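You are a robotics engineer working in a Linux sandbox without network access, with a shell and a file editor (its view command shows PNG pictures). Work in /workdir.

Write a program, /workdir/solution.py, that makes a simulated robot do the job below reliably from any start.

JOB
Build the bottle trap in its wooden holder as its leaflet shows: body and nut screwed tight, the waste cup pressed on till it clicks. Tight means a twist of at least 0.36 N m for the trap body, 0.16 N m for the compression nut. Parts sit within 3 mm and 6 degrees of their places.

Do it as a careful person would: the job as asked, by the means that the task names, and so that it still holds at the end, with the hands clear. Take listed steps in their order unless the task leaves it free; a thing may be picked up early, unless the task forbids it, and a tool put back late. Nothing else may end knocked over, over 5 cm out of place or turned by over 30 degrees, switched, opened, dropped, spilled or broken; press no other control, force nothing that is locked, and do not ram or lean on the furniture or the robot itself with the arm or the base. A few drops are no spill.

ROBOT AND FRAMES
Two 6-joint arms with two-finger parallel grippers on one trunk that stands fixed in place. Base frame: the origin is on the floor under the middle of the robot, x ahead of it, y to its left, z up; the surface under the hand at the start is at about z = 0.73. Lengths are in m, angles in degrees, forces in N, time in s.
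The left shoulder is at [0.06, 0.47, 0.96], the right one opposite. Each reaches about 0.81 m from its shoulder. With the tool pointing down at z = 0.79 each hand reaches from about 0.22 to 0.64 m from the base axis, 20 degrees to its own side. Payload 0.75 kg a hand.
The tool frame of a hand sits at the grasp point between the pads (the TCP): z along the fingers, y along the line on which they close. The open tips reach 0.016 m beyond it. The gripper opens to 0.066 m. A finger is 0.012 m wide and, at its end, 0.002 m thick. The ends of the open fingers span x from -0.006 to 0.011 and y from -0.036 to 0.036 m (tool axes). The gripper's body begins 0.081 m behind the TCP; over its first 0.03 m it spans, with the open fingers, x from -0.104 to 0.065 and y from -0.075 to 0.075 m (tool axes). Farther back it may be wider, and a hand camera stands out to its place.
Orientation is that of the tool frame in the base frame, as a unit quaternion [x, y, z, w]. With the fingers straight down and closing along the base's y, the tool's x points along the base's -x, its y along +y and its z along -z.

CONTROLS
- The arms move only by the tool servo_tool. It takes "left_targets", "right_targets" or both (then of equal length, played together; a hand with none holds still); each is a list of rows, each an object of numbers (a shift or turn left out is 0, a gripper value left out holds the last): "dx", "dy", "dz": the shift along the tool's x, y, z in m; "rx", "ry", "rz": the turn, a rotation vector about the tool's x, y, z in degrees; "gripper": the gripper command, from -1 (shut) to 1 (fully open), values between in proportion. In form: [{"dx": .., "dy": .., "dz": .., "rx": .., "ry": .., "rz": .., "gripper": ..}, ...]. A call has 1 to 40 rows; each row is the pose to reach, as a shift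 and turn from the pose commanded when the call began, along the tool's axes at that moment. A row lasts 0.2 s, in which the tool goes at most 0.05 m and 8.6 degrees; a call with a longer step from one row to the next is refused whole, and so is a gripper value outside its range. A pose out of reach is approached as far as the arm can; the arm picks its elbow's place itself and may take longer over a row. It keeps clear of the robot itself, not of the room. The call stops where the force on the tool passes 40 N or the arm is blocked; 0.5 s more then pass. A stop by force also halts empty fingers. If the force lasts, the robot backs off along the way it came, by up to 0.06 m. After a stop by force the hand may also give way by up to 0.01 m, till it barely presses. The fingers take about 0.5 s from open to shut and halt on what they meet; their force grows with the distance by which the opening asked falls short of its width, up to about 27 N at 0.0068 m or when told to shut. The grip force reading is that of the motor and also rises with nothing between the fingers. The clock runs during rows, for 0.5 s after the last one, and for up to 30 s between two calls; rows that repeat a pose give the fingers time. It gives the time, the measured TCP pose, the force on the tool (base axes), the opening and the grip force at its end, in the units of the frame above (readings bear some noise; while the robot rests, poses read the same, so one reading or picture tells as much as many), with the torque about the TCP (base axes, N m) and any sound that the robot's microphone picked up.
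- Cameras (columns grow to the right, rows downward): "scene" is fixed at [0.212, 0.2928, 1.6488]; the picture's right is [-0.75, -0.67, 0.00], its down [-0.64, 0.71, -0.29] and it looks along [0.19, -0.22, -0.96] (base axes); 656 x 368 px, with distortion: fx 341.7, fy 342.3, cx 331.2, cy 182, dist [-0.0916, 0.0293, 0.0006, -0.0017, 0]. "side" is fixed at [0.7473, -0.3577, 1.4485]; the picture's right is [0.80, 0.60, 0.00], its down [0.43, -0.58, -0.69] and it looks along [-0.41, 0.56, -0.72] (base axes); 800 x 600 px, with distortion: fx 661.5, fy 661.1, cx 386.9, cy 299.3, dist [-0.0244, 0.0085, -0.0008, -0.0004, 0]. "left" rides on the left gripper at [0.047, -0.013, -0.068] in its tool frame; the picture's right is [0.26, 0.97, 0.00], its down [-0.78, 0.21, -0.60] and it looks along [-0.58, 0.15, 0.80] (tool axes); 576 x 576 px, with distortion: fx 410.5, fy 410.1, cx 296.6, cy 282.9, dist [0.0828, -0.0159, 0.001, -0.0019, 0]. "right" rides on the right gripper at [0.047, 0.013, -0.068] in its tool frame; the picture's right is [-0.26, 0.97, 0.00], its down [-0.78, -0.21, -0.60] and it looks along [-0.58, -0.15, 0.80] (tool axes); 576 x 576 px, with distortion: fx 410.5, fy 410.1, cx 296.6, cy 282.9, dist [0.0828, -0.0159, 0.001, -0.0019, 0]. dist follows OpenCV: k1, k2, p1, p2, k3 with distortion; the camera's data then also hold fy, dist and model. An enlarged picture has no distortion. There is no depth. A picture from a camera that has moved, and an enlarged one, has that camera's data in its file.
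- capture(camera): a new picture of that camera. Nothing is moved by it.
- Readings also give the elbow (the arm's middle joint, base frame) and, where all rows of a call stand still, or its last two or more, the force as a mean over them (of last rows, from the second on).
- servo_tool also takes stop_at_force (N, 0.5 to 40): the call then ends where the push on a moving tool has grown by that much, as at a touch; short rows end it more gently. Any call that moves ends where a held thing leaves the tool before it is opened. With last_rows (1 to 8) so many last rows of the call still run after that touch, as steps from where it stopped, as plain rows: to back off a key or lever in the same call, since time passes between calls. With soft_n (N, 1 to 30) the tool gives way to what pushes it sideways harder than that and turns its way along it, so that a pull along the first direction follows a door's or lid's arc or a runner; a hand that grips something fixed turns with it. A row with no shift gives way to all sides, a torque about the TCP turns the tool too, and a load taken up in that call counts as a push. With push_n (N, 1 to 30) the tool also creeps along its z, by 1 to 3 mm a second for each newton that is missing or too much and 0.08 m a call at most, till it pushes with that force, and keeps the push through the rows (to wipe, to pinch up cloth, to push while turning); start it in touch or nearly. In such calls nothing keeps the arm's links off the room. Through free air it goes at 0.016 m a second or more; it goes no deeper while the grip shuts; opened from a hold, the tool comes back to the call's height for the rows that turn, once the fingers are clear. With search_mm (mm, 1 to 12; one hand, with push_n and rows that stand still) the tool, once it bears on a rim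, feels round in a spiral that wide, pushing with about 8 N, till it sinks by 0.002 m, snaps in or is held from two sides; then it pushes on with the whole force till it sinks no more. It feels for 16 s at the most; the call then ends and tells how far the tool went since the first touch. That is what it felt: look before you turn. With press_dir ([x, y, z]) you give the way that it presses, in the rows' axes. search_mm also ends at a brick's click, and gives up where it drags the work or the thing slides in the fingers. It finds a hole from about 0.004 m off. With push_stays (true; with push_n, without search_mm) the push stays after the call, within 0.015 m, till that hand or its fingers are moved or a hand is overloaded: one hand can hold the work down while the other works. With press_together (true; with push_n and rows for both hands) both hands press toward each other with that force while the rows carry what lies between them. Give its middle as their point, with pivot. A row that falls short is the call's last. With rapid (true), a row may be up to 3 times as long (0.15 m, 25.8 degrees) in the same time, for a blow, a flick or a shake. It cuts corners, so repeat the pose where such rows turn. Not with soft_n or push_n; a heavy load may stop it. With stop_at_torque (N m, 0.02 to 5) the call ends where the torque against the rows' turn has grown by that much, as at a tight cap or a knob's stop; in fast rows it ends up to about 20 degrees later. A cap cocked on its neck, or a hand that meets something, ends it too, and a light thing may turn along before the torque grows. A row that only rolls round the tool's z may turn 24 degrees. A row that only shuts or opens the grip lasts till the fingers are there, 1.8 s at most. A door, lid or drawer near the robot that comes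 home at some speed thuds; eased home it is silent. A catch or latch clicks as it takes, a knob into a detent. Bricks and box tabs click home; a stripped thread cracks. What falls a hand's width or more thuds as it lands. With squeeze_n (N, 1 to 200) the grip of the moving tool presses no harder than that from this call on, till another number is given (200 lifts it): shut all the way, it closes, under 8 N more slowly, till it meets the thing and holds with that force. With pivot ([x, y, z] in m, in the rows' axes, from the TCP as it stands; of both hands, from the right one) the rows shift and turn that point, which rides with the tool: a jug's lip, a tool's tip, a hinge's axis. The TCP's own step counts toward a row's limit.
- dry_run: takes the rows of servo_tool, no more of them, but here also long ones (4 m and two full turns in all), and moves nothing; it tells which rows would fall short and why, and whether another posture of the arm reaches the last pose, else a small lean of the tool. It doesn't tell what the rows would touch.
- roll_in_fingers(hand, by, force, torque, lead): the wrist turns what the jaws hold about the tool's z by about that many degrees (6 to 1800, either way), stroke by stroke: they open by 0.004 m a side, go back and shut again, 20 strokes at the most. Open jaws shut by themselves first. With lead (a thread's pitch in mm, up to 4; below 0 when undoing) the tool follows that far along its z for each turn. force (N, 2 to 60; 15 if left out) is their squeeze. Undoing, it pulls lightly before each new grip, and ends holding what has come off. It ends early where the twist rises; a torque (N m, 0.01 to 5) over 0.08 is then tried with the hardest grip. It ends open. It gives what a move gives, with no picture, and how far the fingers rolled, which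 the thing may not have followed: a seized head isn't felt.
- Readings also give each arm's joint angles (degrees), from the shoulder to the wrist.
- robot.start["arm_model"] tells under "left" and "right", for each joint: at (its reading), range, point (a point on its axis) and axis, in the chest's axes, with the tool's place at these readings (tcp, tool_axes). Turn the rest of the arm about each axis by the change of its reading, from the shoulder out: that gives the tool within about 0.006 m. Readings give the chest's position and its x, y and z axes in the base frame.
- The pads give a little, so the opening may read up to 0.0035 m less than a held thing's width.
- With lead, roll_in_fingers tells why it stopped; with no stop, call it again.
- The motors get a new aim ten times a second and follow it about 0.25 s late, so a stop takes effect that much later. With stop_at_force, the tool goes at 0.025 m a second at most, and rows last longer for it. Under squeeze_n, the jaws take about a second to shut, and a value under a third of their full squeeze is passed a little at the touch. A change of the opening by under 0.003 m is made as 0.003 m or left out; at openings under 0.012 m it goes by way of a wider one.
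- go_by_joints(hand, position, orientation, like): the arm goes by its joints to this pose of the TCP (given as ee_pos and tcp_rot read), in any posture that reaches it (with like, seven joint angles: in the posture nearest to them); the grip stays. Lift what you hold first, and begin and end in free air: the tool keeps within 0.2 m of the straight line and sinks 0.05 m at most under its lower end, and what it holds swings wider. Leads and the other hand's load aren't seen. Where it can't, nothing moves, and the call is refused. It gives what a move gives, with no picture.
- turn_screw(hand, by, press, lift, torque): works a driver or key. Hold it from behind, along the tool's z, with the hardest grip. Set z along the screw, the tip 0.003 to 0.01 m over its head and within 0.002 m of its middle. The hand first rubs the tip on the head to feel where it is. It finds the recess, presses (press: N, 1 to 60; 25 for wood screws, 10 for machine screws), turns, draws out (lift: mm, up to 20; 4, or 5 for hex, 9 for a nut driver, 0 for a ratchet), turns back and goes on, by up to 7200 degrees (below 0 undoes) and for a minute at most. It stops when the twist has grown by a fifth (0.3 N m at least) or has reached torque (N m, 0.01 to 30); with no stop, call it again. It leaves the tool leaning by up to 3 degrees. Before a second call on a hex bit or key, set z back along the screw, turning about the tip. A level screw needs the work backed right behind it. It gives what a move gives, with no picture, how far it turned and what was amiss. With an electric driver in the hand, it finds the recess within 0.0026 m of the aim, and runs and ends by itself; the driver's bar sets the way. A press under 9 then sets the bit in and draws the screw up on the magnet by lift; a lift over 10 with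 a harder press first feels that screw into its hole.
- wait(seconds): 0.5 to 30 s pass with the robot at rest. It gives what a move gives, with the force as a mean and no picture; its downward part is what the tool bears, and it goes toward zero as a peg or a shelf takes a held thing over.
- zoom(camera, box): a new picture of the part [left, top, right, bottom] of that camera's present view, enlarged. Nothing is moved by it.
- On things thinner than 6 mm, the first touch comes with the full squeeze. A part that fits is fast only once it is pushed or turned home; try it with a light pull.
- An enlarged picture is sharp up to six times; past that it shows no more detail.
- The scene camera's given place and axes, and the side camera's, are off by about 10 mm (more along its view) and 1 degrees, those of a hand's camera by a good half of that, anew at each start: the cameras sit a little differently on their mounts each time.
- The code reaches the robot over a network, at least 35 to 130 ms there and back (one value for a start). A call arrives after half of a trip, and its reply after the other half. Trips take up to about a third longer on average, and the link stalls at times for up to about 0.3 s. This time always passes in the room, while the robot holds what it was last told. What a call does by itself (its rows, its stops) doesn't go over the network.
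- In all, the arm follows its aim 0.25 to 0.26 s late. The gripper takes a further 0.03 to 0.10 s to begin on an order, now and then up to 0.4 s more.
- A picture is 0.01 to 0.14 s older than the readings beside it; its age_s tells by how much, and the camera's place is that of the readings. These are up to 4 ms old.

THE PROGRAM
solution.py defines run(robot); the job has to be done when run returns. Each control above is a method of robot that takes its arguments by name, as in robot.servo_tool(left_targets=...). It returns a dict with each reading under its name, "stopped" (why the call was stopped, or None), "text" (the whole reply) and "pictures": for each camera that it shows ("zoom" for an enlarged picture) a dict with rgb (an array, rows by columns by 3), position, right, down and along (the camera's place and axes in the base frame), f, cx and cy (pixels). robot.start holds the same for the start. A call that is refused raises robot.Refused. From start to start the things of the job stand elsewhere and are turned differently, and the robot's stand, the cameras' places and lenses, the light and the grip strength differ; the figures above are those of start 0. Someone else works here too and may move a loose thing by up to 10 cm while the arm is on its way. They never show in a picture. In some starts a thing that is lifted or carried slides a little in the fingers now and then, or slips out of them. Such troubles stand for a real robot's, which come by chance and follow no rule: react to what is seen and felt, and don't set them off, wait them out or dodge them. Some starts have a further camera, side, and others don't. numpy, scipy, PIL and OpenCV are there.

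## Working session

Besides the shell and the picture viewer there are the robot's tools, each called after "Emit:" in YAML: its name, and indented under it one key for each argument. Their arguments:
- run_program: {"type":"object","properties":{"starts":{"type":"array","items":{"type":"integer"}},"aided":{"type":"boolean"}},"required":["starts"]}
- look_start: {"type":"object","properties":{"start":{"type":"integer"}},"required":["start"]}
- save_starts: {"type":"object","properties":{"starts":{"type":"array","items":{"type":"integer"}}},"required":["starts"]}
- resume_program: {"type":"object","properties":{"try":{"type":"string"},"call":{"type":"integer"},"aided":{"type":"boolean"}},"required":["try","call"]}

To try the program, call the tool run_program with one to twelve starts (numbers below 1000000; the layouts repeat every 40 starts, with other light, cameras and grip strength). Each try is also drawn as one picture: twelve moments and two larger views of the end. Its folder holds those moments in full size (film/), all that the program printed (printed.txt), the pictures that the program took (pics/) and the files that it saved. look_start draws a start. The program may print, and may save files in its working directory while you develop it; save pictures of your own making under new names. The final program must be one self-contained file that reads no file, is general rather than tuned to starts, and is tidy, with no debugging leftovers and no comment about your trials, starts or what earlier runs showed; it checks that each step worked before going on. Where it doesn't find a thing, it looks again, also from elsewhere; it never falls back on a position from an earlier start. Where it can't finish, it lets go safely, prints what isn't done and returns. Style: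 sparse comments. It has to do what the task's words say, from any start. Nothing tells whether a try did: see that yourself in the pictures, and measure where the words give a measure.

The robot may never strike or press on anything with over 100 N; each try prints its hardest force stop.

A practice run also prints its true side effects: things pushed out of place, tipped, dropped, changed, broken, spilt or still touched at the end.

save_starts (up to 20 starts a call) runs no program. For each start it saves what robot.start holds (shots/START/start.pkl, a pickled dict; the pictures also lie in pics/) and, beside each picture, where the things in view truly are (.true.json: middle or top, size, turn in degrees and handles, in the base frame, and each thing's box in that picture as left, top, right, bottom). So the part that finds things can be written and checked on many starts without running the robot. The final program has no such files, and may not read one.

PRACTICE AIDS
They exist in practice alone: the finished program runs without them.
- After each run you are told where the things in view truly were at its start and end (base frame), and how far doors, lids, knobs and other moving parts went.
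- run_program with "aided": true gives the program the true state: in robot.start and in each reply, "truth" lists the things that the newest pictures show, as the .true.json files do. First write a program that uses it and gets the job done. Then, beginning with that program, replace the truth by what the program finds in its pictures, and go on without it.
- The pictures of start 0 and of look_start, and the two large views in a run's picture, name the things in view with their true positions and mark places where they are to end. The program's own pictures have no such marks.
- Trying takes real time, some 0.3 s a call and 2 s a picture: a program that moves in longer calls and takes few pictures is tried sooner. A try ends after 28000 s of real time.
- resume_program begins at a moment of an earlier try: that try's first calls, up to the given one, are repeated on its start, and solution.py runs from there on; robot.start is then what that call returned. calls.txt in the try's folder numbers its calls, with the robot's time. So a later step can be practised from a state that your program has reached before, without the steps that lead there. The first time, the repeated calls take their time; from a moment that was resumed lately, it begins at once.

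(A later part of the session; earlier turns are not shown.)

```bash
cd /workdir; cat src/p4_survey.py src/p5_plan.py
```

```text
from p3_hand import *


# ------------------------------------------------------------------ survey

CORNER, EXTENT = np.array([0.86, 0.5]), np.array([0.7, 1.0])
PARTS = ('bowl', 'bowl seal', 'body', 'tube', 'tube seal', 'nut', 'cup', 'strainer')
SEALS = ('bowl seal', 'tube seal')
SUPPORTS = ('holder', 'seal rest', 'tube stand')


def lying(height, roll=0, slope=0):
    return shift(z=height * MM) @ spin(1, np.pi / 2 - slope * DEG) @ spin(2, roll * DEG)


# The ways in which a thing may rest on the table, each with the turn after which it looks the same.
RESTS = dict({name: [(np.eye(4), 0)] for name in SHAPES}, **{
    'holder': [(np.eye(4), 180)], 'seal rest': [(np.eye(4), 180)], 'tube stand': [(np.eye(4), 90)],
    'body': [(np.eye(4), 360), (lying(29.5, 77), 360), (lying(29.5, -77), 360)],
    'tube': [(np.eye(4), 0), (lying(16, 0, 3.5), 360)]})


# A circle (radius, height) on each thing, and how much lighter and how much redder than the table it is there.
WHITE, GREY, BLACK = ((0.3, 2), (-0.55, -0.12)), ((-0.35, 0.45), (-0.55, -0.12)), ((-2, -0.1), (-0.55, -0.15))
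BLUE, WOOD = ((-0.5, 1), (-2, -0.45)), ((0, 0.6), (-0.05, 0.4))
SKINS = {'bowl': (22.5, 60, WHITE), 'bowl seal': (27.3, 4, BLACK), 'body': (20, 45, WHITE), 'tube': (14.3, 104, GREY),
         'tube seal': (18.4, 6, BLUE), 'nut': (21, 24, WHITE), 'cup': (28, 39, GREY), 'strainer': (3, 28.8, GREY),
         'tank cap': (8, 18, BLACK), 'drip dish': (34, 16, BLUE), 'bristle head': (20, 28, WOOD),
         'tube stand': (24, 10, WOOD)}


def from_above(views, cell):
    """Joins views from one point into one that looks straight down."""
    def lens(view):
        return np.array([[view.f, 0, view.centre[0]], [0, view.f, view.centre[1]], [0, 0, 1]]) @ view.camera[:3, :3].T

    eye, (rows, columns) = views[0].eye, (EXTENT / cell).astype(int)
    cy, cx = (CORNER - eye[:2]) / cell
    plan = dict(position=eye, right=[0, -1, 0], down=[-1, 0, 0], along=[0, 0, -1], f=(eye[2] - TABLE) / cell,
                cx=cx, cy=cy)
    flat, canvas = View(dict(plan, rgb=np.zeros((1, 1, 3), np.uint8))), np.zeros((rows, columns, 4), np.uint8)
    for view in views:
        rgb = cv2.GaussianBlur(view.rgb, (0, 0), max(0.1, 0.4 * (view.f / flat.f - 1)))
        tile = cv2.warpPerspective(np.dstack([rgb, view.valid]), lens(flat) @ inv(lens(view)), (columns, rows))
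        canvas = np.where(tile[..., 3:] > 0, tile, canvas)
    return View(dict(plan, rgb=canvas[..., :3].copy(), valid=canvas[..., 3].copy()), screens=views[0].screens)


def ballot(view, shape, T, cell):
    """For each place of a thing on the table, the share of its level edges that a view from above shows."""
    eye = apply(inv(T), UP)
    P, D = (np.vstack(column) for column in zip(*(solid.edges(eye, 6 * MM) for solid in shape)))
    keep = np.abs(D @ T[2, :3]) < 0.5
    for solid in shape:
        keep &= ~solid.blocks(P, eye)
    P, D = apply(shift(*CORNER, TABLE) @ T, P[keep]), D[keep] @ T[:3, :3].T * [1, 1, 0]
    size, votes = tuple((EXTENT[::-1] / cell).astype(int)), 0
    for k, (x, y), z in zip(view.directions(P, D), view.pixels(P), P[:, 2]):
        scale = cell * view.f / (view.eye[2] - z)
        votes += cv2.warpAffine(view.ridges[k], np.array([[scale, 0, x], [0, scale, y]]), size,
                                flags=cv2.WARP_INVERSE_MAP | cv2.INTER_NEAREST)
    return votes / len(P)


def loose_spread(T, rise=4 * MM):
    """How unsure the pose of a resting thing is, in its own axes."""
    upward = np.abs(T[2, :3]) > 0.7
    return np.r_[np.where(upward, rise, 6 * MM), np.where(upward, 0.15, 0.004 if upward[2] else 0.08)]


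def tone_of(view, name, T):
    """How much lighter and how much redder than the table a thing is where its colour should show."""
    (radius, z, _), a = SKINS[name], np.arange(24) * np.pi / 12
    P = apply(T, np.c_[radius * np.cos(a), radius * np.sin(a), 0 * a + z] * MM)
    seen = view.open_to(P, view.screens)
    x, y = np.clip(view.pixels(P[seen] if seen.any() else P), 0, view.size - 1).round().astype(int).T
    return (np.median(view.tones[y, x], 0) - view.backdrop)[:2]


def coloured(view, name, T):
    return all(low < value < high for value, (low, high) in zip(tone_of(view, name, T), SKINS[name][2]))


def merit(view, name, found):
    """How well a match agrees with a view from above, in its edges and in its colour."""
    score = found.score * min(1, found.share / 0.7)
    return score * (1 if name not in SKINS or coloured(view, name, found.pose) else 0.65)


def identify(view, name, starts, spread, span):
    """The best match of a part near some guesses in a close view, and its worth."""
    def worth(found, view):
        return found.score * min(1, found.share / 0.25) * (name not in SEALS or coloured(view, name, found.pose))

    shape, rough = SHAPES[name], view.shrunk(norm(apply(starts[0], MIDDLE[name]) - view.eye) / (0.4 * MM))
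    matches = sorted((search(rough, shape, T, spread, span, count=2) for T in starts), key=lambda found: -worth(found, rough))
    matches = [fit([rough], shape, found.pose, spread, (6, 3)) for found in matches[:4]]
    found = max((fit([view], shape, found.pose, spread, (6, 4, 3)) for found in matches), key=lambda found: worth(found, view))
    return found.pose, worth(found, view)


def candidates(coarse, fine, name, rise=6 * MM, cell=2.5 * MM):
    """Matches of a thing anywhere on the table."""
    for rest, period in RESTS[name]:
        poses = [spin(2, a * DEG) @ shift(*-apply(rest, MIDDLE[name])[:2]) @ rest
                 for a in range(-period // 2, period // 2, 10) or [0]]
        votes = np.array([ballot(coarse, SHAPES[name], T, cell) for T in poses])
        for x, y in peaks(votes.max(0), 4 if period else 10, 6):
            low = np.maximum([y - 4, x - 4], 0)
            near = votes[:, low[0]:y + 5, low[1]:x + 5]
            for k in np.argsort(-near.max((1, 2)))[:1 + len(poses) // 12]:
                cells = low + np.unravel_index(near[k].argmax(), near[k].shape)
                T = shift(*CORNER - cell * cells, TABLE) @ poses[k]
                yield fit([fine], SHAPES[name], T, loose_spread(T, rise), (8, 4, 3))


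def find_leaflet(view):
    """The foot of the leaflet is a long straight step from dark wood to pale card."""
    cell, tones = (view.eye[2] - TABLE) / view.f, view.tones[..., 0] - view.tones[..., 1]
    pale = np.clip((tones - view.backdrop[0] + view.backdrop[1]) / 0.5, 0, 1) * view.valid
    before = cv2.dilate(np.maximum(pale, 1.0 - view.valid), np.ones((12, 1)), anchor=(0, 0))
    foot, half = np.roll(pale, 1, 0) - np.roll(before, -1, 0), int(0.21 / cell)
    best = 0.3, None
    for yaw in np.arange(-15, 15.1, 0.5) * DEG:
        line, across = np.zeros((101, 2 * half + 1), np.float32), np.arange(-half, half + 1)
        line[np.round(50 - across * np.tan(yaw)).astype(int), half + across] = 1 / len(across)
        _, strength, _, (x, y) = cv2.minMaxLoc(cv2.filter2D(foot, -1, line, borderType=cv2.BORDER_CONSTANT))
        if strength > best[0]:
            best = strength, shift(*CORNER - cell * np.array([y, x]), TABLE) @ spin(2, yaw)
    return best[1]


class World:
    """Where the things are. Its frame is the scene camera's, set right by the holder; the arms are fitted to it."""

    def __init__(self, robot):
        self.robot, self.things, self.fixed = robot, {}, ['holder']
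        self.lens = robot.start['pictures']['scene']
        self.camera = View(self.lens).given

    def stacked(self, name):
        """Whether a part is on the holder or on what has been built there."""
        return (name in PARTS and name in self.things
                and norm((apply(self.things[name], MIDDLE[name]) - self.things['holder'][:3, 3])[:2]) < 35 * MM)

    def screens(self):
        return [(SHAPES[name], self.things[name]) for name in PARTS if self.stacked(name)]

    def overview(self):
        """Enlarged pictures from the scene camera that together cover the table."""
        view = View(self.lens, self.camera)
        middle = self.things.get('holder', np.eye(4))[1, 3]
        x, y = np.mgrid[0.2:0.76:0.02, -0.34 if self.things else -0.46:0.38 if self.things else 0.46:0.02]
        u = np.clip(view.pixels(np.c_[x.ravel(), y.ravel() + middle, 0 * x.ravel() + TABLE]), 0, view.size)
        box = view.size / np.clip((view.eye[2] - TABLE) / view.f / (0.6 * MM), 1, 6)
        columns, rows = (np.linspace(low, high - size, int((high - low) / size / 0.97) + 1)
                         for low, high, size in zip(u.min(0), u.max(0), box))
        return [self.robot.zoom(camera='scene', box=np.r_[a, b, [a, b] + box].tolist())['pictures']['zoom']
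                for a in columns for b in rows if ((u > [a, b]) & (u < [a, b] + box)).all(1).sum() > 3]

    def survey(self):
        pictures = self.overview()
        if 'holder' not in self.things:
            views = [View(picture, self.camera) for picture in pictures]
            fine = from_above(views, 0.6 * MM)
            found = max(candidates(from_above(views, 1.3 * MM), fine, 'holder', 30 * MM),
                        key=lambda found: merit(fine, 'holder', found))
            found = fit([fine], SHAPES['holder'], found.pose, [0.03] * 3 + [0.012, 0.012, 0.05], (6, 4, 3))
            if merit(fine, 'holder', found) < 0.55:
                raise Trouble('the holder is not to be seen')
            place = found.pose[:3, 3] + self.camera[:3, 2] * (TABLE - found.pose[2, 3]) / self.camera[2, 2]
            self.things['holder'] = shift(*place) @ spin(2, heading(found.pose[:3, 0]))
            self.camera = self.things['holder'] @ inv(found.pose) @ self.camera
        return self.take_in([View(picture, self.camera, self.screens()) for picture in pictures],
                            [name for name in SHAPES if name not in ('holder', 'leaflet') and not self.stacked(name)])

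    def take_in(self, views, names):
        """Places those of some loose things that the views show, and returns their names."""
        fine, coarse = from_above(views, 0.6 * MM), from_above(views, 1.3 * MM)
        if 'leaflet' not in self.things and find_leaflet(coarse) is not None:
            self.things['leaflet'] = find_leaflet(coarse)
        matches, seen = [], {}
        for name in names:
            T = self.things.get(name)
            found = [] if T is None else [fit([fine], SHAPES[name], T, loose_spread(T), (8, 4, 3))]
            if not found or merit(fine, name, found[0]) < 0.66:
                found += candidates(coarse, fine, name)
            matches += [(merit(fine, name, match), name, match.pose) for match in found]
        taken = np.zeros_like(fine.valid)

        def claim(name, T):
            if name not in SUPPORTS:
                cv2.fillConvexPoly(taken, cv2.convexHull(fine.pixels(apply(T, CORNERS[name])).astype(np.int32)), 1)

        for name in self.things.keys() - {'leaflet', *names}:
            if not self.stacked(name):
                claim(name, self.things[name])
        for score, name, T in sorted(matches, key=lambda match: -match[0] - 0.3 * (match[1] in PARTS)):
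            middle = apply(T, MIDDLE[name])
            x, y = np.clip(fine.pixels(middle), 0, fine.size - 1).astype(int)
            barred = any(self.gap(middle[None], other) < 0 for other in ('leaflet', 'holder') if other in self.things)
            if score > 0.54 and name not in seen and not barred and (name in SUPPORTS or not taken[y, x]):
                seen[name] = T
                claim(name, T)
        for name in sorted(seen, key=lambda name: name not in SUPPORTS):
            self.things[name] = self.grounded(name, seen[name], fine.eye)
        return set(seen)

    def grounded(self, name, T, eye):
        """Moves a pose along the sight line until the thing rests on the table or on what lies under it."""
        sight = eye - apply(T, MIDDLE[name])
        T = shift(*sight / sight[2] * (TABLE - apply(T, CORNERS[name])[:, 2].min())) @ T
        under = [] if name in SUPPORTS else [other for other in SUPPORTS if other in self.things]
        for _ in range(28):
            foot = apply(shift(z=0.3 * MM) @ T, CORNERS[name] * [0.8, 0.8, 1])
            if all(self.gap(foot, other).min() > 0 for other in under):
                break
            T = shift(*sight / sight[2] * 0.5 * MM) @ T
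        return T

    def gap(self, P, name):
        P = apply(inv(self.things[name]), P)
        return np.min([solid.gap(P) for solid in SHAPES[name][:3]], 0)
from p4_survey import *


# ---------------------------------------------------------------- planning

TURNS = spin(2, np.arange(36) * 10 * DEG)
BACK = 45 * MM


class Hold:
    """A way to hold a part (mm): pads at a height on its axis or aside on its wall, fingers pitched from the axis."""

    def __init__(self, height, width, pitches, aside=0, frame=np.eye(4)):
        self.height, self.width, self.opening = height * MM, width * MM, min(width * MM + 12 * MM, OPEN)
        self.pitches = np.radians(np.array(pitches))
        rise = 5 * np.abs(np.sin(self.pitches)) * bool(aside)
        poses = [[TURNS @ shift(0, side * aside * MM, (height + up) * MM) @ spin(1, np.pi - pitch)
                  for side in ((1, -1) if aside else (1,))] for pitch, up in zip(self.pitches, rise)]
        self.poses = frame @ np.reshape(poses, (len(pitches), -1, 4, 4)) @ inv(PADS)


def backed(T, distance=BACK):
    """Tool poses drawn back along the fingers, or straight up where the camera is on the lower side."""
    way = unit(np.stack([np.minimum(T[..., 2, 0], 0), 0 * T[..., 2, 1], np.minimum(T[..., 2, 2], -0.4)], -1))
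    T = T.copy()
    T[..., :3, 3] += distance * np.einsum('...ij,...j->...i', T[..., :3, :3], way)
    return T


def pitches(least, most):
    return [pitch for pitch in range(-most, most + 1, 10) if abs(pitch) >= least]


# The first hold of each part is the one by which it is fitted; the others serve to set it down elsewhere.
HOLDS = {'bowl': [Hold(51.5, 49, range(20, 71, 10)), Hold(51.5, 49, range(-70, 11, 10))],
         'bowl seal': [Hold(2.5, 4.3, pitches(0, 30), 27.35)],
         'body': [Hold(73.5, 41.8, pitches(0, 70)), Hold(73.5, 41.8, pitches(80, 90)), Hold(9, 59.2, pitches(90, 160)),
                  Hold(45, 35, pitches(0, 80), frame=OUTLET)],
         'tube': [Hold(94, 32, pitches(0, 70)), Hold(45, 32, pitches(50, 130)), Hold(15, 32, pitches(110, 180))],
         'tube seal': [Hold(2.7, 4.1, pitches(0, 30), 18.45)],
         'nut': [Hold(13, 53.4, pitches(0, 60))],
         'cup': [Hold(33, 60, pitches(0, 60))],
         'strainer': [Hold(23.5, 13.7, pitches(0, 40)), Hold(24.5, 13.7, pitches(50, 70))]}

NECK, BARREL, KNURL = Hold(73.5, 41.8, pitches(0, 30)), Hold(48, 58, pitches(0, 30)), Hold(13, 53.4, pitches(0, 30))
STRADDLES = {'bowl seal': Hold(63, 52, pitches(0, 30)), 'tube seal': Hold(108, 35.5, pitches(0, 30))}
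POKE = Hold(42, 0, pitches(0, 20))

# Each part's place: the thing it goes onto, and the heights on that thing (mm) at which the part's foot is
# when the two meet, when it comes to rest, and when it is home.
Seat = namedtuple('Seat', 'on mouth rest home')
SEATS = {'bowl': Seat('holder', 24, 8, 8), 'bowl seal': Seat('bowl', 60, 43.8, 43.8), 'body': Seat('bowl', 60, 53, 48),
         'tube': Seat('body', 80, 15, 15), 'tube seal': Seat('tube', 105, 68.1, 68.1),
         'nut': Seat('tube', 84, 59, 54), 'cup': Seat('tube', 105, 92.5, 90.5), 'strainer': Seat('cup', 37, 23.5, 23.5)}


def hand_balls(opening, sign):
    """Balls (x, y, z, radius) that stand for a gripper in the tool frame."""
    balls = []
    for back in (0, 5, 11, 18, 26, 35, 45, 56, 68, 80):
        t, margin = min(back / 68, 1), min(back / 12, 2.5)
        xs, ys = np.linspace(-1.5 - 24 * t, 8.5 + 16 * t, 2 if back < 20 else 3), (6 * t, 2.5 + 0.42 * back)
        balls += [(x, side * (opening / MM / 2 + y), 16.3 - back, margin) for x in xs for y in ys for side in (-1, 1)]
    balls += [(x, y, z, 12) for x in (-31, 24) for y in np.linspace(-69, 69, 9) for z in (-75, -102)]
    balls += [(-3, y, z, 12) for y in (-69, 69) for z in (-75, -102)]
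    balls += [(x, -13 * sign, z, 15) for x in (40, 52) for z in (-75, -88)]
    balls += [(x, y, z, 14) for x, z in ((-64, -108), (-88, -103), (-105, -118), (-100, -138)) for y in (-16, 0, 16)]
    return np.array(balls + [(0, 0, z, 46) for z in (-135, -165, -195)]) * MM


class Planner(World):
    """Finds poses and ways in which an arm keeps clear of the things."""

    def gaps(self, hand, q, opening, but=(), load=None):
        """For each posture, how far the arm and its load (name, pose in the tool) stay from each thing."""
        balls = hand_balls(opening, hand.sign)
        if load:
            balls = np.vstack([balls, np.pad(apply(load[1], CORNERS[load[0]][::3]), ((0, 0), (0, 1)))])
        elbow, wrist, _ = (T[:, None, :3, 3] for T in hand.chain(q))
        forearm = apply(hand.stand(hand.error), wrist + np.linspace(0, 0.6, 5)[:, None] * (elbow - wrist))
        P = np.concatenate([apply(hand.tool_at(q), balls[:, :3]), forearm], 1)
        radius = np.r_[balls[:, 3], [45 * MM] * 5]
        unseen = np.abs(P[..., 1] - self.things['holder'][1, 3]) > 0.44
        gaps = {'table': (P[..., 2] - radius - TABLE - 0.11 * unseen).min(1),
                'platform': (np.maximum(P[..., 0] - hand.error[9] - 0.188, P[..., 2] - 0.842) - radius).min(1)}
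        for name in self.things.keys() - set(but):
            offset = P - apply(self.things[name], MIDDLE[name])
            near = np.einsum('ijk,ijk->ij', offset, offset) < (RADIUS[name] + radius + 40 * MM) ** 2
            each = np.ones(near.shape)
            each[near] = self.gap(P[near], name)
            gaps[name] = (each - radius).min(1)
        return gaps

    def clearance(self, hand, q, opening=OPEN, but=(), load=None):
        return np.min(list(self.gaps(hand, q, opening, but, load).values()), 0)

    def costs(self, hand, tools, opening, but, lift=0.0):
        """How awkward each tool pose is, also when drawn back or lifted; inf if it is impossible."""
        shape, tools = tools.shape[:-2], tools.reshape(-1, 4, 4)
        stages = [tools, backed(tools, BACK / 2), backed(tools)] + [shift(z=lift) @ tools] * (lift > 0)
        q = hand.joints_for(np.array(stages))
        able = hand.reaches(q).all(0) & (np.ptp(q, axis=0).max(1) < 50 * DEG)
        stretch, wrist = (q[..., 2].min(0) - hand.bend) / DEG, q[..., 4].min(0) / DEG
        cost = (np.maximum(40 - stretch, 0) / 18) ** 2 + (np.maximum(42 - wrist, 0) / 16) ** 2
        cost += (q[0, :, 3] / (110 * DEG)) ** 2 + (q[0, :, 5] / (160 * DEG)) ** 8 + np.exp(q[0, :, 1] / DEG / 2 - 33.5)
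        for stage in q:
            if able.any():
                for name, gap in self.gaps(hand, stage[able], opening, but).items():
                    least, ample = (0.2 * MM, 4 * MM) if name in ('table', 'seal rest') else (2 * MM, 12 * MM)
                    cost[able] += np.where(gap < least, np.inf, 3 * (np.maximum(ample - gap, 0) / (10 * MM)) ** 2)
                able &= np.isfinite(cost)
        return np.where(able, cost, np.inf).reshape(shape)

    def seat(self, name, height):
        """The upright pose of a part at a height (mm) on the thing that it goes onto."""
        below = self.things[SEATS[name].on]
        return shift(*apply(below, height * MM * UP)) @ spin(2, heading(below[:3, 0]))

    def seat_costs(self, hand, name, grasps):
        seat = SEATS[name]
        height = seat.mouth if name in SEALS else seat.rest
        return self.costs(hand, self.seat(name, height) @ grasps, HOLDS[name][0].opening, (name, seat.on),
                          (seat.mouth - height + 25) * MM)

    def fitting_costs(self, name):
        """For each hand and pitch, how awkward it is to bring a part to its seat."""
        hold = HOLDS[name][0]
        tables = [self.seat_costs(hand, name, hold.poses).reshape(len(hold.pitches), -1, 36) for hand in self.hands]
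        rank = 5 if name == 'bowl' else 1
        return [np.repeat(np.sort(table)[..., rank], 36, 1) + (hold.pitches[:, None] / (45 * DEG)) ** 2
                for table in tables]

    def best_grasp(self, name, T, hold, onward, but=()):
        """The cheapest (cost, hand, hold, grasp) for a part at T, given each hand's costs of going on from there."""
        options = []
        for hand, later in zip(self.hands, onward):
            cost = later + np.zeros(hold.poses.shape[:2])
            able = np.isfinite(cost) & ((T @ hold.poses)[..., 2, 2] < -0.3)
            cost[~able] = np.inf
            if able.any():
                cost[able] += self.costs(hand, T @ hold.poses[able], hold.opening, [name, *but], BACK)
            options.append((cost.min(), hand, hold, hold.poses.reshape(-1, 4, 4)[cost.argmin()]))
        return min(options, key=lambda option: option[0])

    def grasp_on(self, name, hold, onward):
        """The best grasp on a part where it is; one that hangs on the stack is taken by its highest side."""
        T = self.things[name]
        if not self.stacked(name):
            return self.best_grasp(name, T, hold, onward)
        heights = (T @ hold.poses @ PADS)[..., 2, 3]
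        return self.best_grasp(name, T, hold, [cost + (heights.max(1, keepdims=True) - heights) / MM for cost in onward],
                               [SEATS[name].on])

    def direct_grasp(self, name):
        return self.grasp_on(name, HOLDS[name][0], self.fitting_costs(name))

    def any_grasp(self, name):
        return min((self.grasp_on(name, hold, [2 + 2 * (self.things[name] @ hold.poses)[..., 2, 2]] * 2)
                    for hold in HOLDS[name]), key=lambda option: option[0])

    @contextmanager
    def foreseeing(self, name, toward):
        """Builds the stack in thought until it is a part's turn, with the outlet toward a point."""
        things = dict(self.things)
        for part in PARTS[:PARTS.index(name)]:
            if part not in self.fixed:
                T = self.seat(part, SEATS[part].home)
                self.things[part] = shift(*T[:3, 3]) @ spin(2, heading(toward - T[:3, 3]))
        try:
            yield
        finally:
            self.things = things

    def in_the_way(self, name):
        """Whether a part lies so near the holder that the growing stack would hit it or wall it in."""
        T = self.things[name]
        if norm((apply(T, MIDDLE[name]) - self.things['holder'][:3, 3])[:2]) > 0.15:
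            return False
        with self.foreseeing(name, apply(T, MIDDLE[name])):
            P = apply(T, CORNERS[name])
            P = np.vstack([P, (P + np.roll(P, 16, 0)) / 2])
            hit = any(self.gap(P, part).min() < 12 * MM for part in PARTS[:PARTS.index(name)] if part not in self.fixed)
            later = self.any_grasp(name)[0]
        return hit or later > self.any_grasp(name)[0] + 3

    def free_spots(self, name):
        """Places on the table with room for a part, the roomiest first."""
        centre = self.things['holder'][:3, 3]
        x, y = np.mgrid[0.3:0.62:0.015, -0.24:0.241:0.015]
        P = np.c_[x.ravel(), y.ravel() + centre[1], 0 * x.ravel() + TABLE]
        room = np.min([self.gap(P + z * UP, other) for other in self.things if other != name
                       for z in (5 * MM, 25 * MM, 60 * MM)] + [norm(P - centre, axis=1) - 70 * MM], 0)
        while room.max() > RADIUS[name] + 5 * MM:
            k = room.argmax()
            yield P[k], room[k] - RADIUS[name]
            room[norm(P - P[k], axis=1) < 50 * MM] = 0

    def station(self, hand, name, grasp, opening):
        """The best place on the table for a held part, and one from which it can be fitted if there is such."""
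        def options_at(spot, room):
            for rest, _ in RESTS[name]:
                flat = abs(rest[2, 2]) < 0.7
                rest = shift(*-apply(rest, MIDDLE[name])[:2]) @ rest
                rolls = TURNS[::18] if flat and name != 'body' else TURNS[:1]
                places = (shift(*spot) @ TURNS[::3, None] @ rest @ rolls).reshape(-1, 4, 4)
                cost = self.costs(hand, places @ grasp, opening, [name], BACK) + max(0.0, 2 - room / (20 * MM))
                yield from ((cost[k], places[k]) for k in np.argsort(cost)[:8 if flat else 1] if cost[k] < np.inf)

        options = sum(islice(filter(None, (list(options_at(*spot)) for spot in self.free_spots(name))), 6), [])
        if not options:
            raise Trouble('there is no place to set the %s down' % name)

        def total(option):
            with self.foreseeing(name, option[1][:3, 3]):
                return option[0] + min(self.best_grasp(name, option[1], HOLDS[name][0], onward)[0], 50)

        with self.foreseeing(name, hand.shoulder):
            onward = self.fitting_costs(name)
        return min(options, key=total)[1]

    def stroke(self, name, hold, span, allowed=True):
        """The best (hand, grasp, angle) for turning a part of the stack clockwise by up to span steps of 10 degrees."""
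        best = np.inf, None, None, None
        for hand in self.hands:
            tools = shift(*self.things[name][:3, 3]) @ spin(2, heading(self.things[name][:3, 0])) @ hold.poses
            cost, q = self.costs(hand, tools, hold.opening, [name]), hand.joints_for(tools)
            cost += (hold.pitches[:, None] / (25 * DEG)) ** 2
            smooth = np.abs(q - np.roll(q, 1, 1)).max(2) < 30 * DEG
            total = np.where(allowed, cost, np.inf)
            for steps in range(1, span + 1):
                total = total + np.where(np.roll(smooth, steps - 1, 1), np.roll(cost, steps, 1), np.inf)
                pitch, turn = np.unravel_index(total.argmin(), total.shape)
                worth = total.min() / (steps + 1) + 1.2 * span / steps
                if worth < best[0]:
                    best = worth, hand, hold.poses[pitch, turn], steps * 10 * DEG
        if best[1] is None:
            raise Trouble('no hand can turn the %s' % name)
        return best[1:]

    def route(self, hand, goal, opening):
        """Joint poses that lead to a goal over the things, slowly where there is little room."""
        low = np.maximum(hand.limits[:, 0] + DEG, [-9, -9, hand.bend + 12 * DEG, -9, 8 * DEG, -9])

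        def exits(q):
            for back, rise in product((0, BACK), (0, 0.04, 0.08, 0.13, 0.2)):
                T = backed(hand.tool_at(q), back)
                stops = [T] * (back > 0) + [shift(z=rise) @ T] * (rise > 0)
                yield back + rise, [q] + [np.clip(hand.joints_for(S), low, hand.limits[:, 1] - DEG) for S in stops]

        best, but = (np.inf, None, None), hand.load[:1] if hand.load else ()
        for first, last in sorted(product(exits(hand.q), exits(goal)), key=lambda ways: ways[0][0] + ways[1][0]):
            corners = first[1] + last[1][::-1]
            path = np.vstack([np.linspace(a, b, int(np.abs(b - a).max() / (2.5 * DEG)) + 3)
                              for a, b in zip(corners, corners[1:])])
            gap = self.clearance(hand, path, opening, but, hand.load)
            wanted = np.minimum(*(gap[k] + 0.08 * np.abs(path - path[k]).max(1) for k in (0, -1)))
            lack, danger = ((np.minimum(wanted, most) - gap).max() for most in (30 * MM, 6 * MM))
            if danger < 6 * MM and lack + 3 * danger < best[0]:
                best = lack + 3 * danger, path, gap
            if best[0] < 2 * MM:
                break
        if best[1] is None:
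            raise Trouble('there is no clear way for the %s arm' % hand.side)
        return hand.paced(best[1], np.interp(best[2][1:], [10 * MM, 40 * MM], [3, 1]))

    def vantages(self, hand, point, distances, leans, clear=40 * MM, count=1200):
        """Postures from which a hand's camera has a point in view."""
        draw = np.random.default_rng(0).uniform
        R = pointing(draw(-np.pi, np.pi, count), draw(*leans, count), draw(-np.pi, np.pi, count))
        sight = unit((R @ hand.camera)[:, :3, 2] + 0.35 * R[:, :3, 2])
        R[:, :3, 3] = point - sight * draw(*distances, count)[:, None] - (R @ hand.camera)[:, :3, 3]
        q = hand.joints_for(R)
        q = q[hand.reaches(q, 10 * DEG) & (q[:, 4] > 25 * DEG) & (sight[:, 2] < -0.6)]
        return q[self.clearance(hand, q) > clear] if len(q) else q
```

```bash
cd /workdir; cat src/p6_job.py
```

```text
from p5_plan import *


# ---------------------------------------------------------------- handling

def spread_of(name, place, lean, turn=0.1):
    return [place * MM] * 3 + [lean * DEG] * 2 + [turn if name == 'body' else 1e-4]


def levelled(name, T):
    """Sets a part upright about its top if it leans too little for that to be measured well."""
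    top = CORNERS[name][:, 2].max() * UP
    return T if lean_of(T) > 4 * DEG else shift(*apply(T, top)) @ spin(2, heading(T[:3, 0])) @ shift(*-top)


def yawed(name, T):
    """Guesses of a part's pose, for the body may have turned about its axis."""
    return [T @ spin(2, angle * DEG) for angle in ((0, 15, -15, 30, -30) if name == 'body' else (0,))]


def cocked(name, T):
    """Guesses for a part that hangs aslant on a rim, given its level pose there."""
    rim = 0.8 * CORNERS[name][:, 1].max()
    return [T @ turn @ shift(rim) @ spin(1, -angle * DEG) @ shift(-rim - 1.5 * MM) @ inv(turn)
            for angle in (12, 27) for turn in TURNS[::4]]


class Handler(Planner):
    """Looks at parts, picks them up and puts them down."""

    def __init__(self, robot):
        super().__init__(robot)
        self.cleared = []
        self.hands = [Hand(robot, side) for side in ('left', 'right')]
        self.berths = {hand: hand.joints_for(shift(0.2, 0.66 * hand.sign, 1.05) @ pointing(55 * DEG * hand.sign, 0, 0))
                       for hand in self.hands}

    def go(self, hand, goal, grip=None):
        if goal is not self.berths[hand]:
            self.park(but=hand)
        hand.trim = np.zeros(6)
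        hand.follow(self.route(hand, goal, max(hand.width, grip or 0)), grip)

    def parked(self, hand):
        return np.abs(hand.q - self.berths[hand]).max() < 5 * DEG

    def park(self, but=None):
        for hand, berth in self.berths.items():
            if hand is not but and not self.parked(hand):
                self.go(hand, berth)

    def calibrate(self, hand):
        """Learns an arm's errors from views of the holder in many postures."""
        holder, shape, spread = self.things['holder'], SHAPES['holder'], [0.01] * 3 + [0.04] * 3
        middle, shots = apply(holder, 16 * MM * UP), []
        choice = self.vantages(hand, middle, (0.24, 0.3), (0, 25 * DEG), 80 * MM)
        q = choice[np.abs(choice - hand.q).sum(1).argmin()]
        tried = []
        while len(shots) < 9:
            if len(tried) > 15:
                raise Trouble('the %s camera does not find the holder' % hand.side)
            with suppress(Trouble):
                self.go(hand, q)
                hand.relax()
                view = hand.look(screens=self.around('holder', holder))
                found = fit([view], shape, search(view, shape, holder, spread, 0.02 if shots else 0.06).pose, spread)
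                if found.score > 0.6:
                    shots.append((hand.q, view))
                    hand.sight(hand.q, view, found, holder)
                    hand.calibrate(loose=True)
            tried.append(q)
            if len(shots) > 2:
                choice = self.vantages(hand, middle, (0.16, 0.26), (0, 65 * DEG), 45 * MM)
            q = choice[np.min([norm((choice - old) * [2, 2, 1.5, 1, 1.5, 0.6], axis=1) for old in tried], 0).argmax()]
        hand.sightings = []
        for q, view in shots:
            expected = view.camera @ inv(hand.tool_at(q) @ hand.camera) @ holder
            hand.sight(q, view, fit([view], shape, expected, spread, (5, 3)), holder)
        hand.find_mount([view for _, view in shots])
        hand.calibrate()

    def around(self, name, T):
        return [(SHAPES[other], place) for other, place in self.things.items()
                if other not in (name, 'leaflet') and norm(place[:3, 3] - T[:3, 3]) < 0.16]

    def see(self, hand, name, starts, spread, span, screens=None):
        """Fits a part in a new picture of a hand's camera, from the first of some guesses that matches well."""
        middles = np.array([apply(T, MIDDLE[name]) for T in starts])
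        view = hand.look(middles.mean(0), RADIUS[name] + span + norm(np.ptp(middles, axis=0)) / 2,
                         self.around(name, starts[0]) if screens is None else screens)
        T, worth = identify(view, name, starts, spread, span)
        if worth < 0.5:
            raise Trouble('the %s is not where it was' % name)
        return T, view

    def check_load(self, hand):
        """Measures how a part sits in the fingers."""
        name, place = hand.load
        hand.relax()
        pivots = [PADS @ spin(1, angle * DEG) @ inv(PADS) for angle in (0, 8, -8, 18, -18, 30, -30)]
        T, view = self.see(hand, name, [hand.tool @ pivot @ place for pivot in pivots], spread_of(name, 2, 3), 5 * MM, [])
        if name == 'bowl':
            view.screens.append((SHAPES[name][:1], T))
            turned = max((fit([view], SHAPES[name][1:], T @ spin(2, angle * DEG), [0.2 * MM] * 3 + [1e-3, 1e-3, 0.1],
                              (4, 3)) for angle in range(-30, 30, 6)), key=lambda found: found.score)
            T = T @ spin(2, heading((inv(T) @ turned.pose)[:3, 0]))
        hand.load = name, inv(hand.tool) @ T
        return view

    def spot(self, hand, name, span):
        """Finds a resting part from close by; a loose one that is gone is forgotten."""
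        T, stacked = self.things[name], self.stacked(name)
        spread = loose_spread(T, 2 * MM)
        spread[3:5] = np.maximum(spread[3:5], 0.02)
        spread[5] = spread[5] if name == 'body' else 1e-4
        starts = yawed(name, T) if stacked else [shift(z=z * span) @ T for z in (0, 0.6, -0.6)]
        if not stacked:
            del self.things[name]
        self.things[name] = levelled(name, self.see(hand, name, starts, spread, span)[0])
        return self.things[name]

    def watch(self, point, distances=(0.13, 0.17), clear=20 * MM):
        """Brings a hand's camera to one place after another from which it sees a point, and yields that hand."""
        used = []
        for hand in 2 * sorted(self.hands, key=lambda hand: norm(hand.tool[:3, 3] - point)):
            choice = self.vantages(hand, point, distances, (0, 40 * DEG), clear)
            eyes = (hand.tool_at(choice) @ hand.camera)[:, :3, 3]
            fresh = np.all([norm(eyes - eye, axis=1) > 0.07 for eye in used + [point]], 0)
            if fresh.any():
                k = np.where(fresh, norm((choice - hand.q) * [2, 2, 2, 1, 1, 0.5], axis=1), np.inf).argmin()
                used.append(eyes[k])
                self.go(hand, choice[k], OPEN)
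                hand.relax()
                yield hand

    def inspect(self, name):
        """Measures where a part is on the stack, from another side if need be; one that isn't there is forgotten."""
        seat, T = SEATS[name], self.things[name]
        level = [shift(*self.seat(name, z)[:3, 3]) @ spin(2, heading(T[:3, 0]))
                 for z in np.linspace(seat.home, seat.mouth, int(seat.mouth - seat.home) // 4 + 2)]
        starts = yawed(name, T) + level + cocked(name, level[-1])
        for hand in islice(self.watch(apply(T, MIDDLE[name])), 3):
            with suppress(Trouble):
                self.things[name] = levelled(name, self.see(hand, name, starts, spread_of(name, 2, 4, 0.3), 3 * MM)[0])
                break
        else:
            del self.things[name]
            raise Trouble('the %s is not on the stack' % name)
        if name in ('bowl seal', 'tube seal', 'nut', 'strainer'):
            with suppress(Trouble):
                below = self.see(hand, seat.on, [self.things[seat.on]], spread_of(seat.on, 1, 1), MM)[0]
                self.things[seat.on] = levelled(seat.on, below)

    def locate(self, name):
        """Brings the places of the loose things up to date; the hands' cameras look for a part that is missing."""
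        self.park()
        self.survey()
        if name not in self.things and SEATS[name].on in self.fixed:
            self.things[name] = self.seat(name, SEATS[name].rest)
            with suppress(Trouble):
                self.inspect(name)
        for aside, x in product((0, 0.17, -0.17, 0.34, -0.34), (0.36, 0.58)):
            if name not in self.things:
                with suppress(Trouble):
                    point = np.array([x, self.things['holder'][1, 3] + aside, TABLE])
                    for hand in islice(self.watch(point, (0.3, 0.36), 70 * MM), 1):
                        self.take_in([hand.look(screens=self.screens())], [name])
        if name not in self.things:
            raise Trouble('the %s is nowhere to be seen' % name)

    def take(self, name, hand, hold, grasp):
        """Closes the fingers on a part where it rests."""
        self.go(hand, hand.joints_for(backed(self.things[name] @ grasp)), OPEN)
        for distance, span in ((15 * MM, 12 * MM), (10 * MM, 3 * MM)):
            hand.relax()
            T = self.spot(hand, name, span) @ grasp
            hand.line(backed(T, distance), grip=hold.opening)
        hand.settle(backed(T, 10 * MM), within=1.2 * MM)
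        hand.line(backed(T, 3 * MM), 4 * MM)
        hand.lower(shift(z=0.8 * MM) @ T)
        hand.settle(T, within=1.3 * MM, slack=2 * MM, tries=3)
        hand.grip(0)
        if abs(hand.width - hold.width + 1.2 * MM) > min(4 * MM, hold.width / 2):
            raise Trouble('the fingers missed the %s' % name)

    def pick(self, name, hand, hold, grasp):
        self.take(name, hand, hold, grasp)
        way = self.things[name][:3, 2] if self.stacked(name) else UP
        hand.load = name, inv(hand.tool) @ self.things.pop(name)
        hand.line(shift(*BACK * way) @ hand.tool, 8 * MM)
        self.check_load(hand)

    def release(self, hand):
        if hand.load:
            self.things[hand.load[0]], hand.load = hand.tool @ hand.load[1], None
        hand.grip(min(hand.width + 14 * MM, OPEN))
        hand.line(backed(hand.tool), 8 * MM)

    def set_down(self, hand):
        name, place = hand.load
        if name != 'body':
            place = place @ spin(2, heading(inv(place)[:3, 1]) - np.pi / 2)
        T = self.station(hand, name, inv(place), min(hand.width + 14 * MM, OPEN)) @ inv(place)
        self.go(hand, hand.joints_for(shift(z=25 * MM) @ T))
        hand.line(shift(z=6 * MM) @ T, 6 * MM)
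        hand.lower(T)
        self.release(hand)

    def move_aside(self, name):
        """Sets a part down in a better place, or else the nearest one that can be taken."""
        loose = [part for part in PARTS if part in self.things and part not in self.fixed]
        for part in sorted(loose, key=lambda part: norm(self.things[part][:3, 3] - self.things[name][:3, 3]))[:3]:
            cost, hand, hold, grasp = self.any_grasp(part)
            if cost < np.inf:
                self.pick(part, hand, hold, grasp)
                return self.set_down(hand)
        raise Trouble('no hand can take the %s' % name)

    def let_go(self):
        """Frees the hands after a step that failed."""
        for hand in self.hands:
            if hand.load:
                hand.grip(0)
                if hand.width < 1.2 * MM:
                    hand.load = None
                else:
                    with suppress(Trouble):
                        hand.line(shift(z=20 * MM) @ hand.tool, 8 * MM)
                        self.check_load(hand)
                    self.set_down(hand)
            elif not self.parked(hand):
                with suppress(Trouble):
                    self.release(hand)


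# --------------------------------------------------------------------- job

class Builder(Handler):
    """Builds the trap part by part."""

    def prepare(self):
        for hand, berth in self.berths.items():
            hand.follow(hand.paced(np.linspace(hand.q, berth)))
        self.survey()
        for hand in self.hands:
            self.calibrate(hand)

    def carry(self, name):
        """Takes a part from where it rests and sets it on the stack."""
        for relay in range(5):
            crowding = [part for part in PARTS[PARTS.index(name) + 1:]
                        if part in self.things and part not in self.cleared and self.in_the_way(part)]
            cost, hand, hold, grasp = self.direct_grasp(name)
            if cost < 14 + 10 * relay and not crowding:
                self.pick(name, hand, hold, grasp)
                self.insert(hand)
                self.release(hand)
                return self.inspect(name)
            self.move_aside((crowding or [name])[0])
            self.cleared += crowding[:1]
            self.locate(name)
        raise Trouble('no hand can bring the %s to its seat' % name)

    def insert(self, hand):
        name, place = hand.load
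        seat = SEATS[name]
        turns = TURNS[::6] if name == 'bowl' else TURNS
        cost = self.seat_costs(hand, name, turns @ inv(place))
        if cost.min() == np.inf:
            raise Trouble('the %s sits badly in the fingers' % name)

        def tool(height):
            T = self.seat(name, height) @ turns[cost.argmin()] @ inv(hand.load[1])
            return T, apply(hand.load[1], 21 * MM * UP * (name == 'nut'))

        self.go(hand, hand.joints_for(tool(seat.mouth + 25)[0]))
        for _ in range(4):
            self.check_load(hand)
            hand.line(tool(seat.mouth + 7)[0], 6 * MM)
            hand.settle(*tool(seat.mouth + 6))
            if self.hover(hand, tool, seat) if name in SEALS else self.feel_in(hand, tool, seat):
                return
            hand.line(tool(seat.mouth + 15)[0], 6 * MM)
        raise Trouble('the %s does not go in' % name)

    def feel_in(self, hand, tool, seat):
        if hand.lower(*tool(seat.mouth - 4), patience=9, feel=0.6 * MM) > 1.5 * MM:
            return False
        hand.lower(*tool(min(seat.rest + 5, seat.mouth - 4)), step=5 * MM, patience=6, feel=0.6 * MM)
        return hand.lower(*tool(seat.rest + 0.5)) < 2.5 * MM

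    def hover(self, hand, tool, seat):
        """Centres a seal just over its neck, by pictures that show both, so that it can drop on."""
        for attempt in range(6):
            view = self.check_load(hand)
            neck = self.things[seat.on]
            view.screens += [(SHAPES[hand.load[0]], hand.tool @ hand.load[1])] + self.around(seat.on, neck)
            found = fit([view], SHAPES[seat.on], neck, spread_of(seat.on, 0.8, 0.3))
            if found.score > 0.5:
                self.things[seat.on] = levelled(seat.on, found.pose)
            miss = hand.miss(*tool(seat.mouth))
            if miss[2] < 3 * MM and norm(miss[:2]) < (0.55 + 0.07 * attempt) * MM:
                return True
            hand.settle(*tool(seat.mouth + 1.8), within=0.45 * MM, slack=1.5 * MM, tries=4)
        return False

    def seating(self, name):
        """A part's height on the thing that it goes onto and how far it is off the axis (mm), and its tilt (degrees)."""
        T = inv(self.things[SEATS[name].on]) @ self.things[name]
        return T[2, 3] / MM, norm(apply(T, MIDDLE[name] * UP)[:2]) / MM, lean_of(T) / DEG

    def started(self, name):
        """Whether a part has entered its seat."""
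        seat, (height, aside, tilt) = SEATS[name], self.seating(name)
        if name in SEALS:
            return aside < 4 if height < seat.mouth - 12 else aside < 2 and tilt < 11
        return height < seat.rest + 3.5 and aside < 5 and tilt < 8

    def home(self, name):
        height, aside, tilt = self.seating(name)
        return abs(height - SEATS[name].home) < 2.3 and aside < 4 and tilt < 5

    def screw(self, name, hold, travel, step, torque, allowed=True):
        """Turns a part clockwise, stroke by stroke, till it resists with a torque. Returns the torque reached."""
        hand, grasp, angle = self.stroke(name, hold, min(27, round(travel / (10 * DEG))), allowed)
        self.take(name, hand, hold, grasp)
        T, centre = self.things[name] @ grasp, self.things[name][:3, 3]
        while True:
            gone, reached = hand.wind(shift(z=-0.5 * MM) @ T, centre, angle, step, torque)
            self.things[name], travel = screwed(self.things[name], centre, gone), travel - gone
            if reached > torque or travel < 25 * DEG:
                self.release(hand)
                return reached
            hand.grip(hold.opening)
            T = shift(z=-LEAD * gone / (2 * np.pi)) @ T
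            hand.follow(hand.joints_for(screwed(T, centre, np.r_[np.arange(gone, 0, -7 * DEG), 0])))
            hand.settle(T, within=MM, tries=4)
            hand.grip(0)

    def tighten(self, name):
        """Runs a part down its thread, then draws it up in small steps, the body by its wide barrel."""
        first, last, aim, enough = (NECK, BARREL, 0.58, 0.48) if name == 'body' else (KNURL, KNURL, 0.38, 0.3)
        reached = self.screw(name, first, 1100 * DEG, 15 * DEG, 0.25)
        self.inspect(name)
        if reached < 0.25 or not self.home(name):
            raise Trouble('the %s does not run down its thread' % name)
        beside_outlet = np.abs(last.poses[..., 0, 1]) < 0.4
        if self.screw(name, last, 30 * DEG, 2.5 * DEG, aim, beside_outlet | (name == 'nut')) < enough:
            raise Trouble('the %s is not tight' % name)

    def reach_onto(self, name, hold, askew=0, but=()):
        """Sets the fingertips just over a part of the stack. askew: a cost for each way to turn them."""
        T = shift(*apply(self.things[name], hold.height * UP) - hold.height * UP)
        cost, hand, _, grasp = self.best_grasp(name, T, hold, [askew + (hold.pitches[:, None] / (20 * DEG)) ** 2] * 2, but)
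        if cost == np.inf:
            raise Trouble('no hand reaches the %s' % name)
        T = T @ grasp
        self.go(hand, hand.joints_for(shift(z=25 * MM) @ T), hold.width)
        hand.line(shift(z=5 * MM) @ T, 6 * MM)
        hand.settle(shift(z=4 * MM) @ T)
        return hand, T

    def slide_down(self, name):
        """Pushes a seal down its neck with a fingertip on either side, one of them where it is highest."""
        seat, hold = SEATS[name], STRADDLES[name]
        askew = 40 * np.abs(hold.poses[..., :2, 0] @ self.things[name][:2, 2])
        hand, T = self.reach_onto(seat.on, hold, askew, [name])
        depth = hold.height - (seat.home + 2) * MM - CORNERS[name][:, 2].max()
        if hand.lower(shift(z=-6 * MM) @ T, patience=6, feel=0.8 * MM) < 2 * MM:
            hand.lower(shift(z=-depth) @ T, step=4 * MM)
        hand.grip(hand.width + 6 * MM)
        hand.line(shift(z=25 * MM) @ T, 8 * MM)

    def clicked(self):
        return any(word in hand.sounds for hand in self.hands for word in ('snap', 'click'))

    def press_home(self, name):
        """Presses on the hub of the cup, harder and harder, till it clicks."""
        if self.clicked():
            return
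        hand, T = self.reach_onto(name, POKE)
        hand.lower(shift(z=-12 * MM) @ T, step=5 * MM)
        hand.lower(shift(z=-20 * MM) @ T, patience=2)
        for force in range(3, 30, 2):
            if hand.bear_down(T, force) > 33 or self.clicked():
                break
        hand.relax()
        hand.line(shift(z=25 * MM) @ T, 8 * MM)
        if not self.clicked():
            raise Trouble('the %s has not clicked' % name)

    def fit_part(self, name):
        if self.stacked(name):
            self.inspect(name)
        else:
            self.locate(name)
        if not self.started(name):
            self.carry(name)
            if not self.started(name):
                raise Trouble('the %s has missed its seat' % name)
        finish = {'body': self.tighten, 'nut': self.tighten, 'cup': self.press_home}.get(name)
        if finish or (name in SEALS and not self.home(name)):
            (finish or self.slide_down)(name)
            self.inspect(name)
        if not self.home(name):
            raise Trouble('the %s is not home' % name)
        self.fixed.append(name)
        for hand in self.hands:
            hand.sounds = ''

    def persist(self, tries, step, *args):
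        """Tries a step till it works, freeing the hands after each failure."""
        for attempt in range(tries):
            try:
                if attempt:
                    self.let_go()
                step(*args)
                return True
            except (Trouble, self.robot.Refused) as trouble:
                print('Trouble:', trouble)
        return False


def run(robot):
    job = Builder(robot)
    if job.persist(3, job.prepare) and all(job.persist(8, job.fit_part, name) for name in PARTS):
        print('The trap is built.')
    else:
        print('Not fitted:', ', '.join(name for name in PARTS if name not in job.fixed))
    job.persist(2, job.let_go) and job.persist(2, job.park)
```

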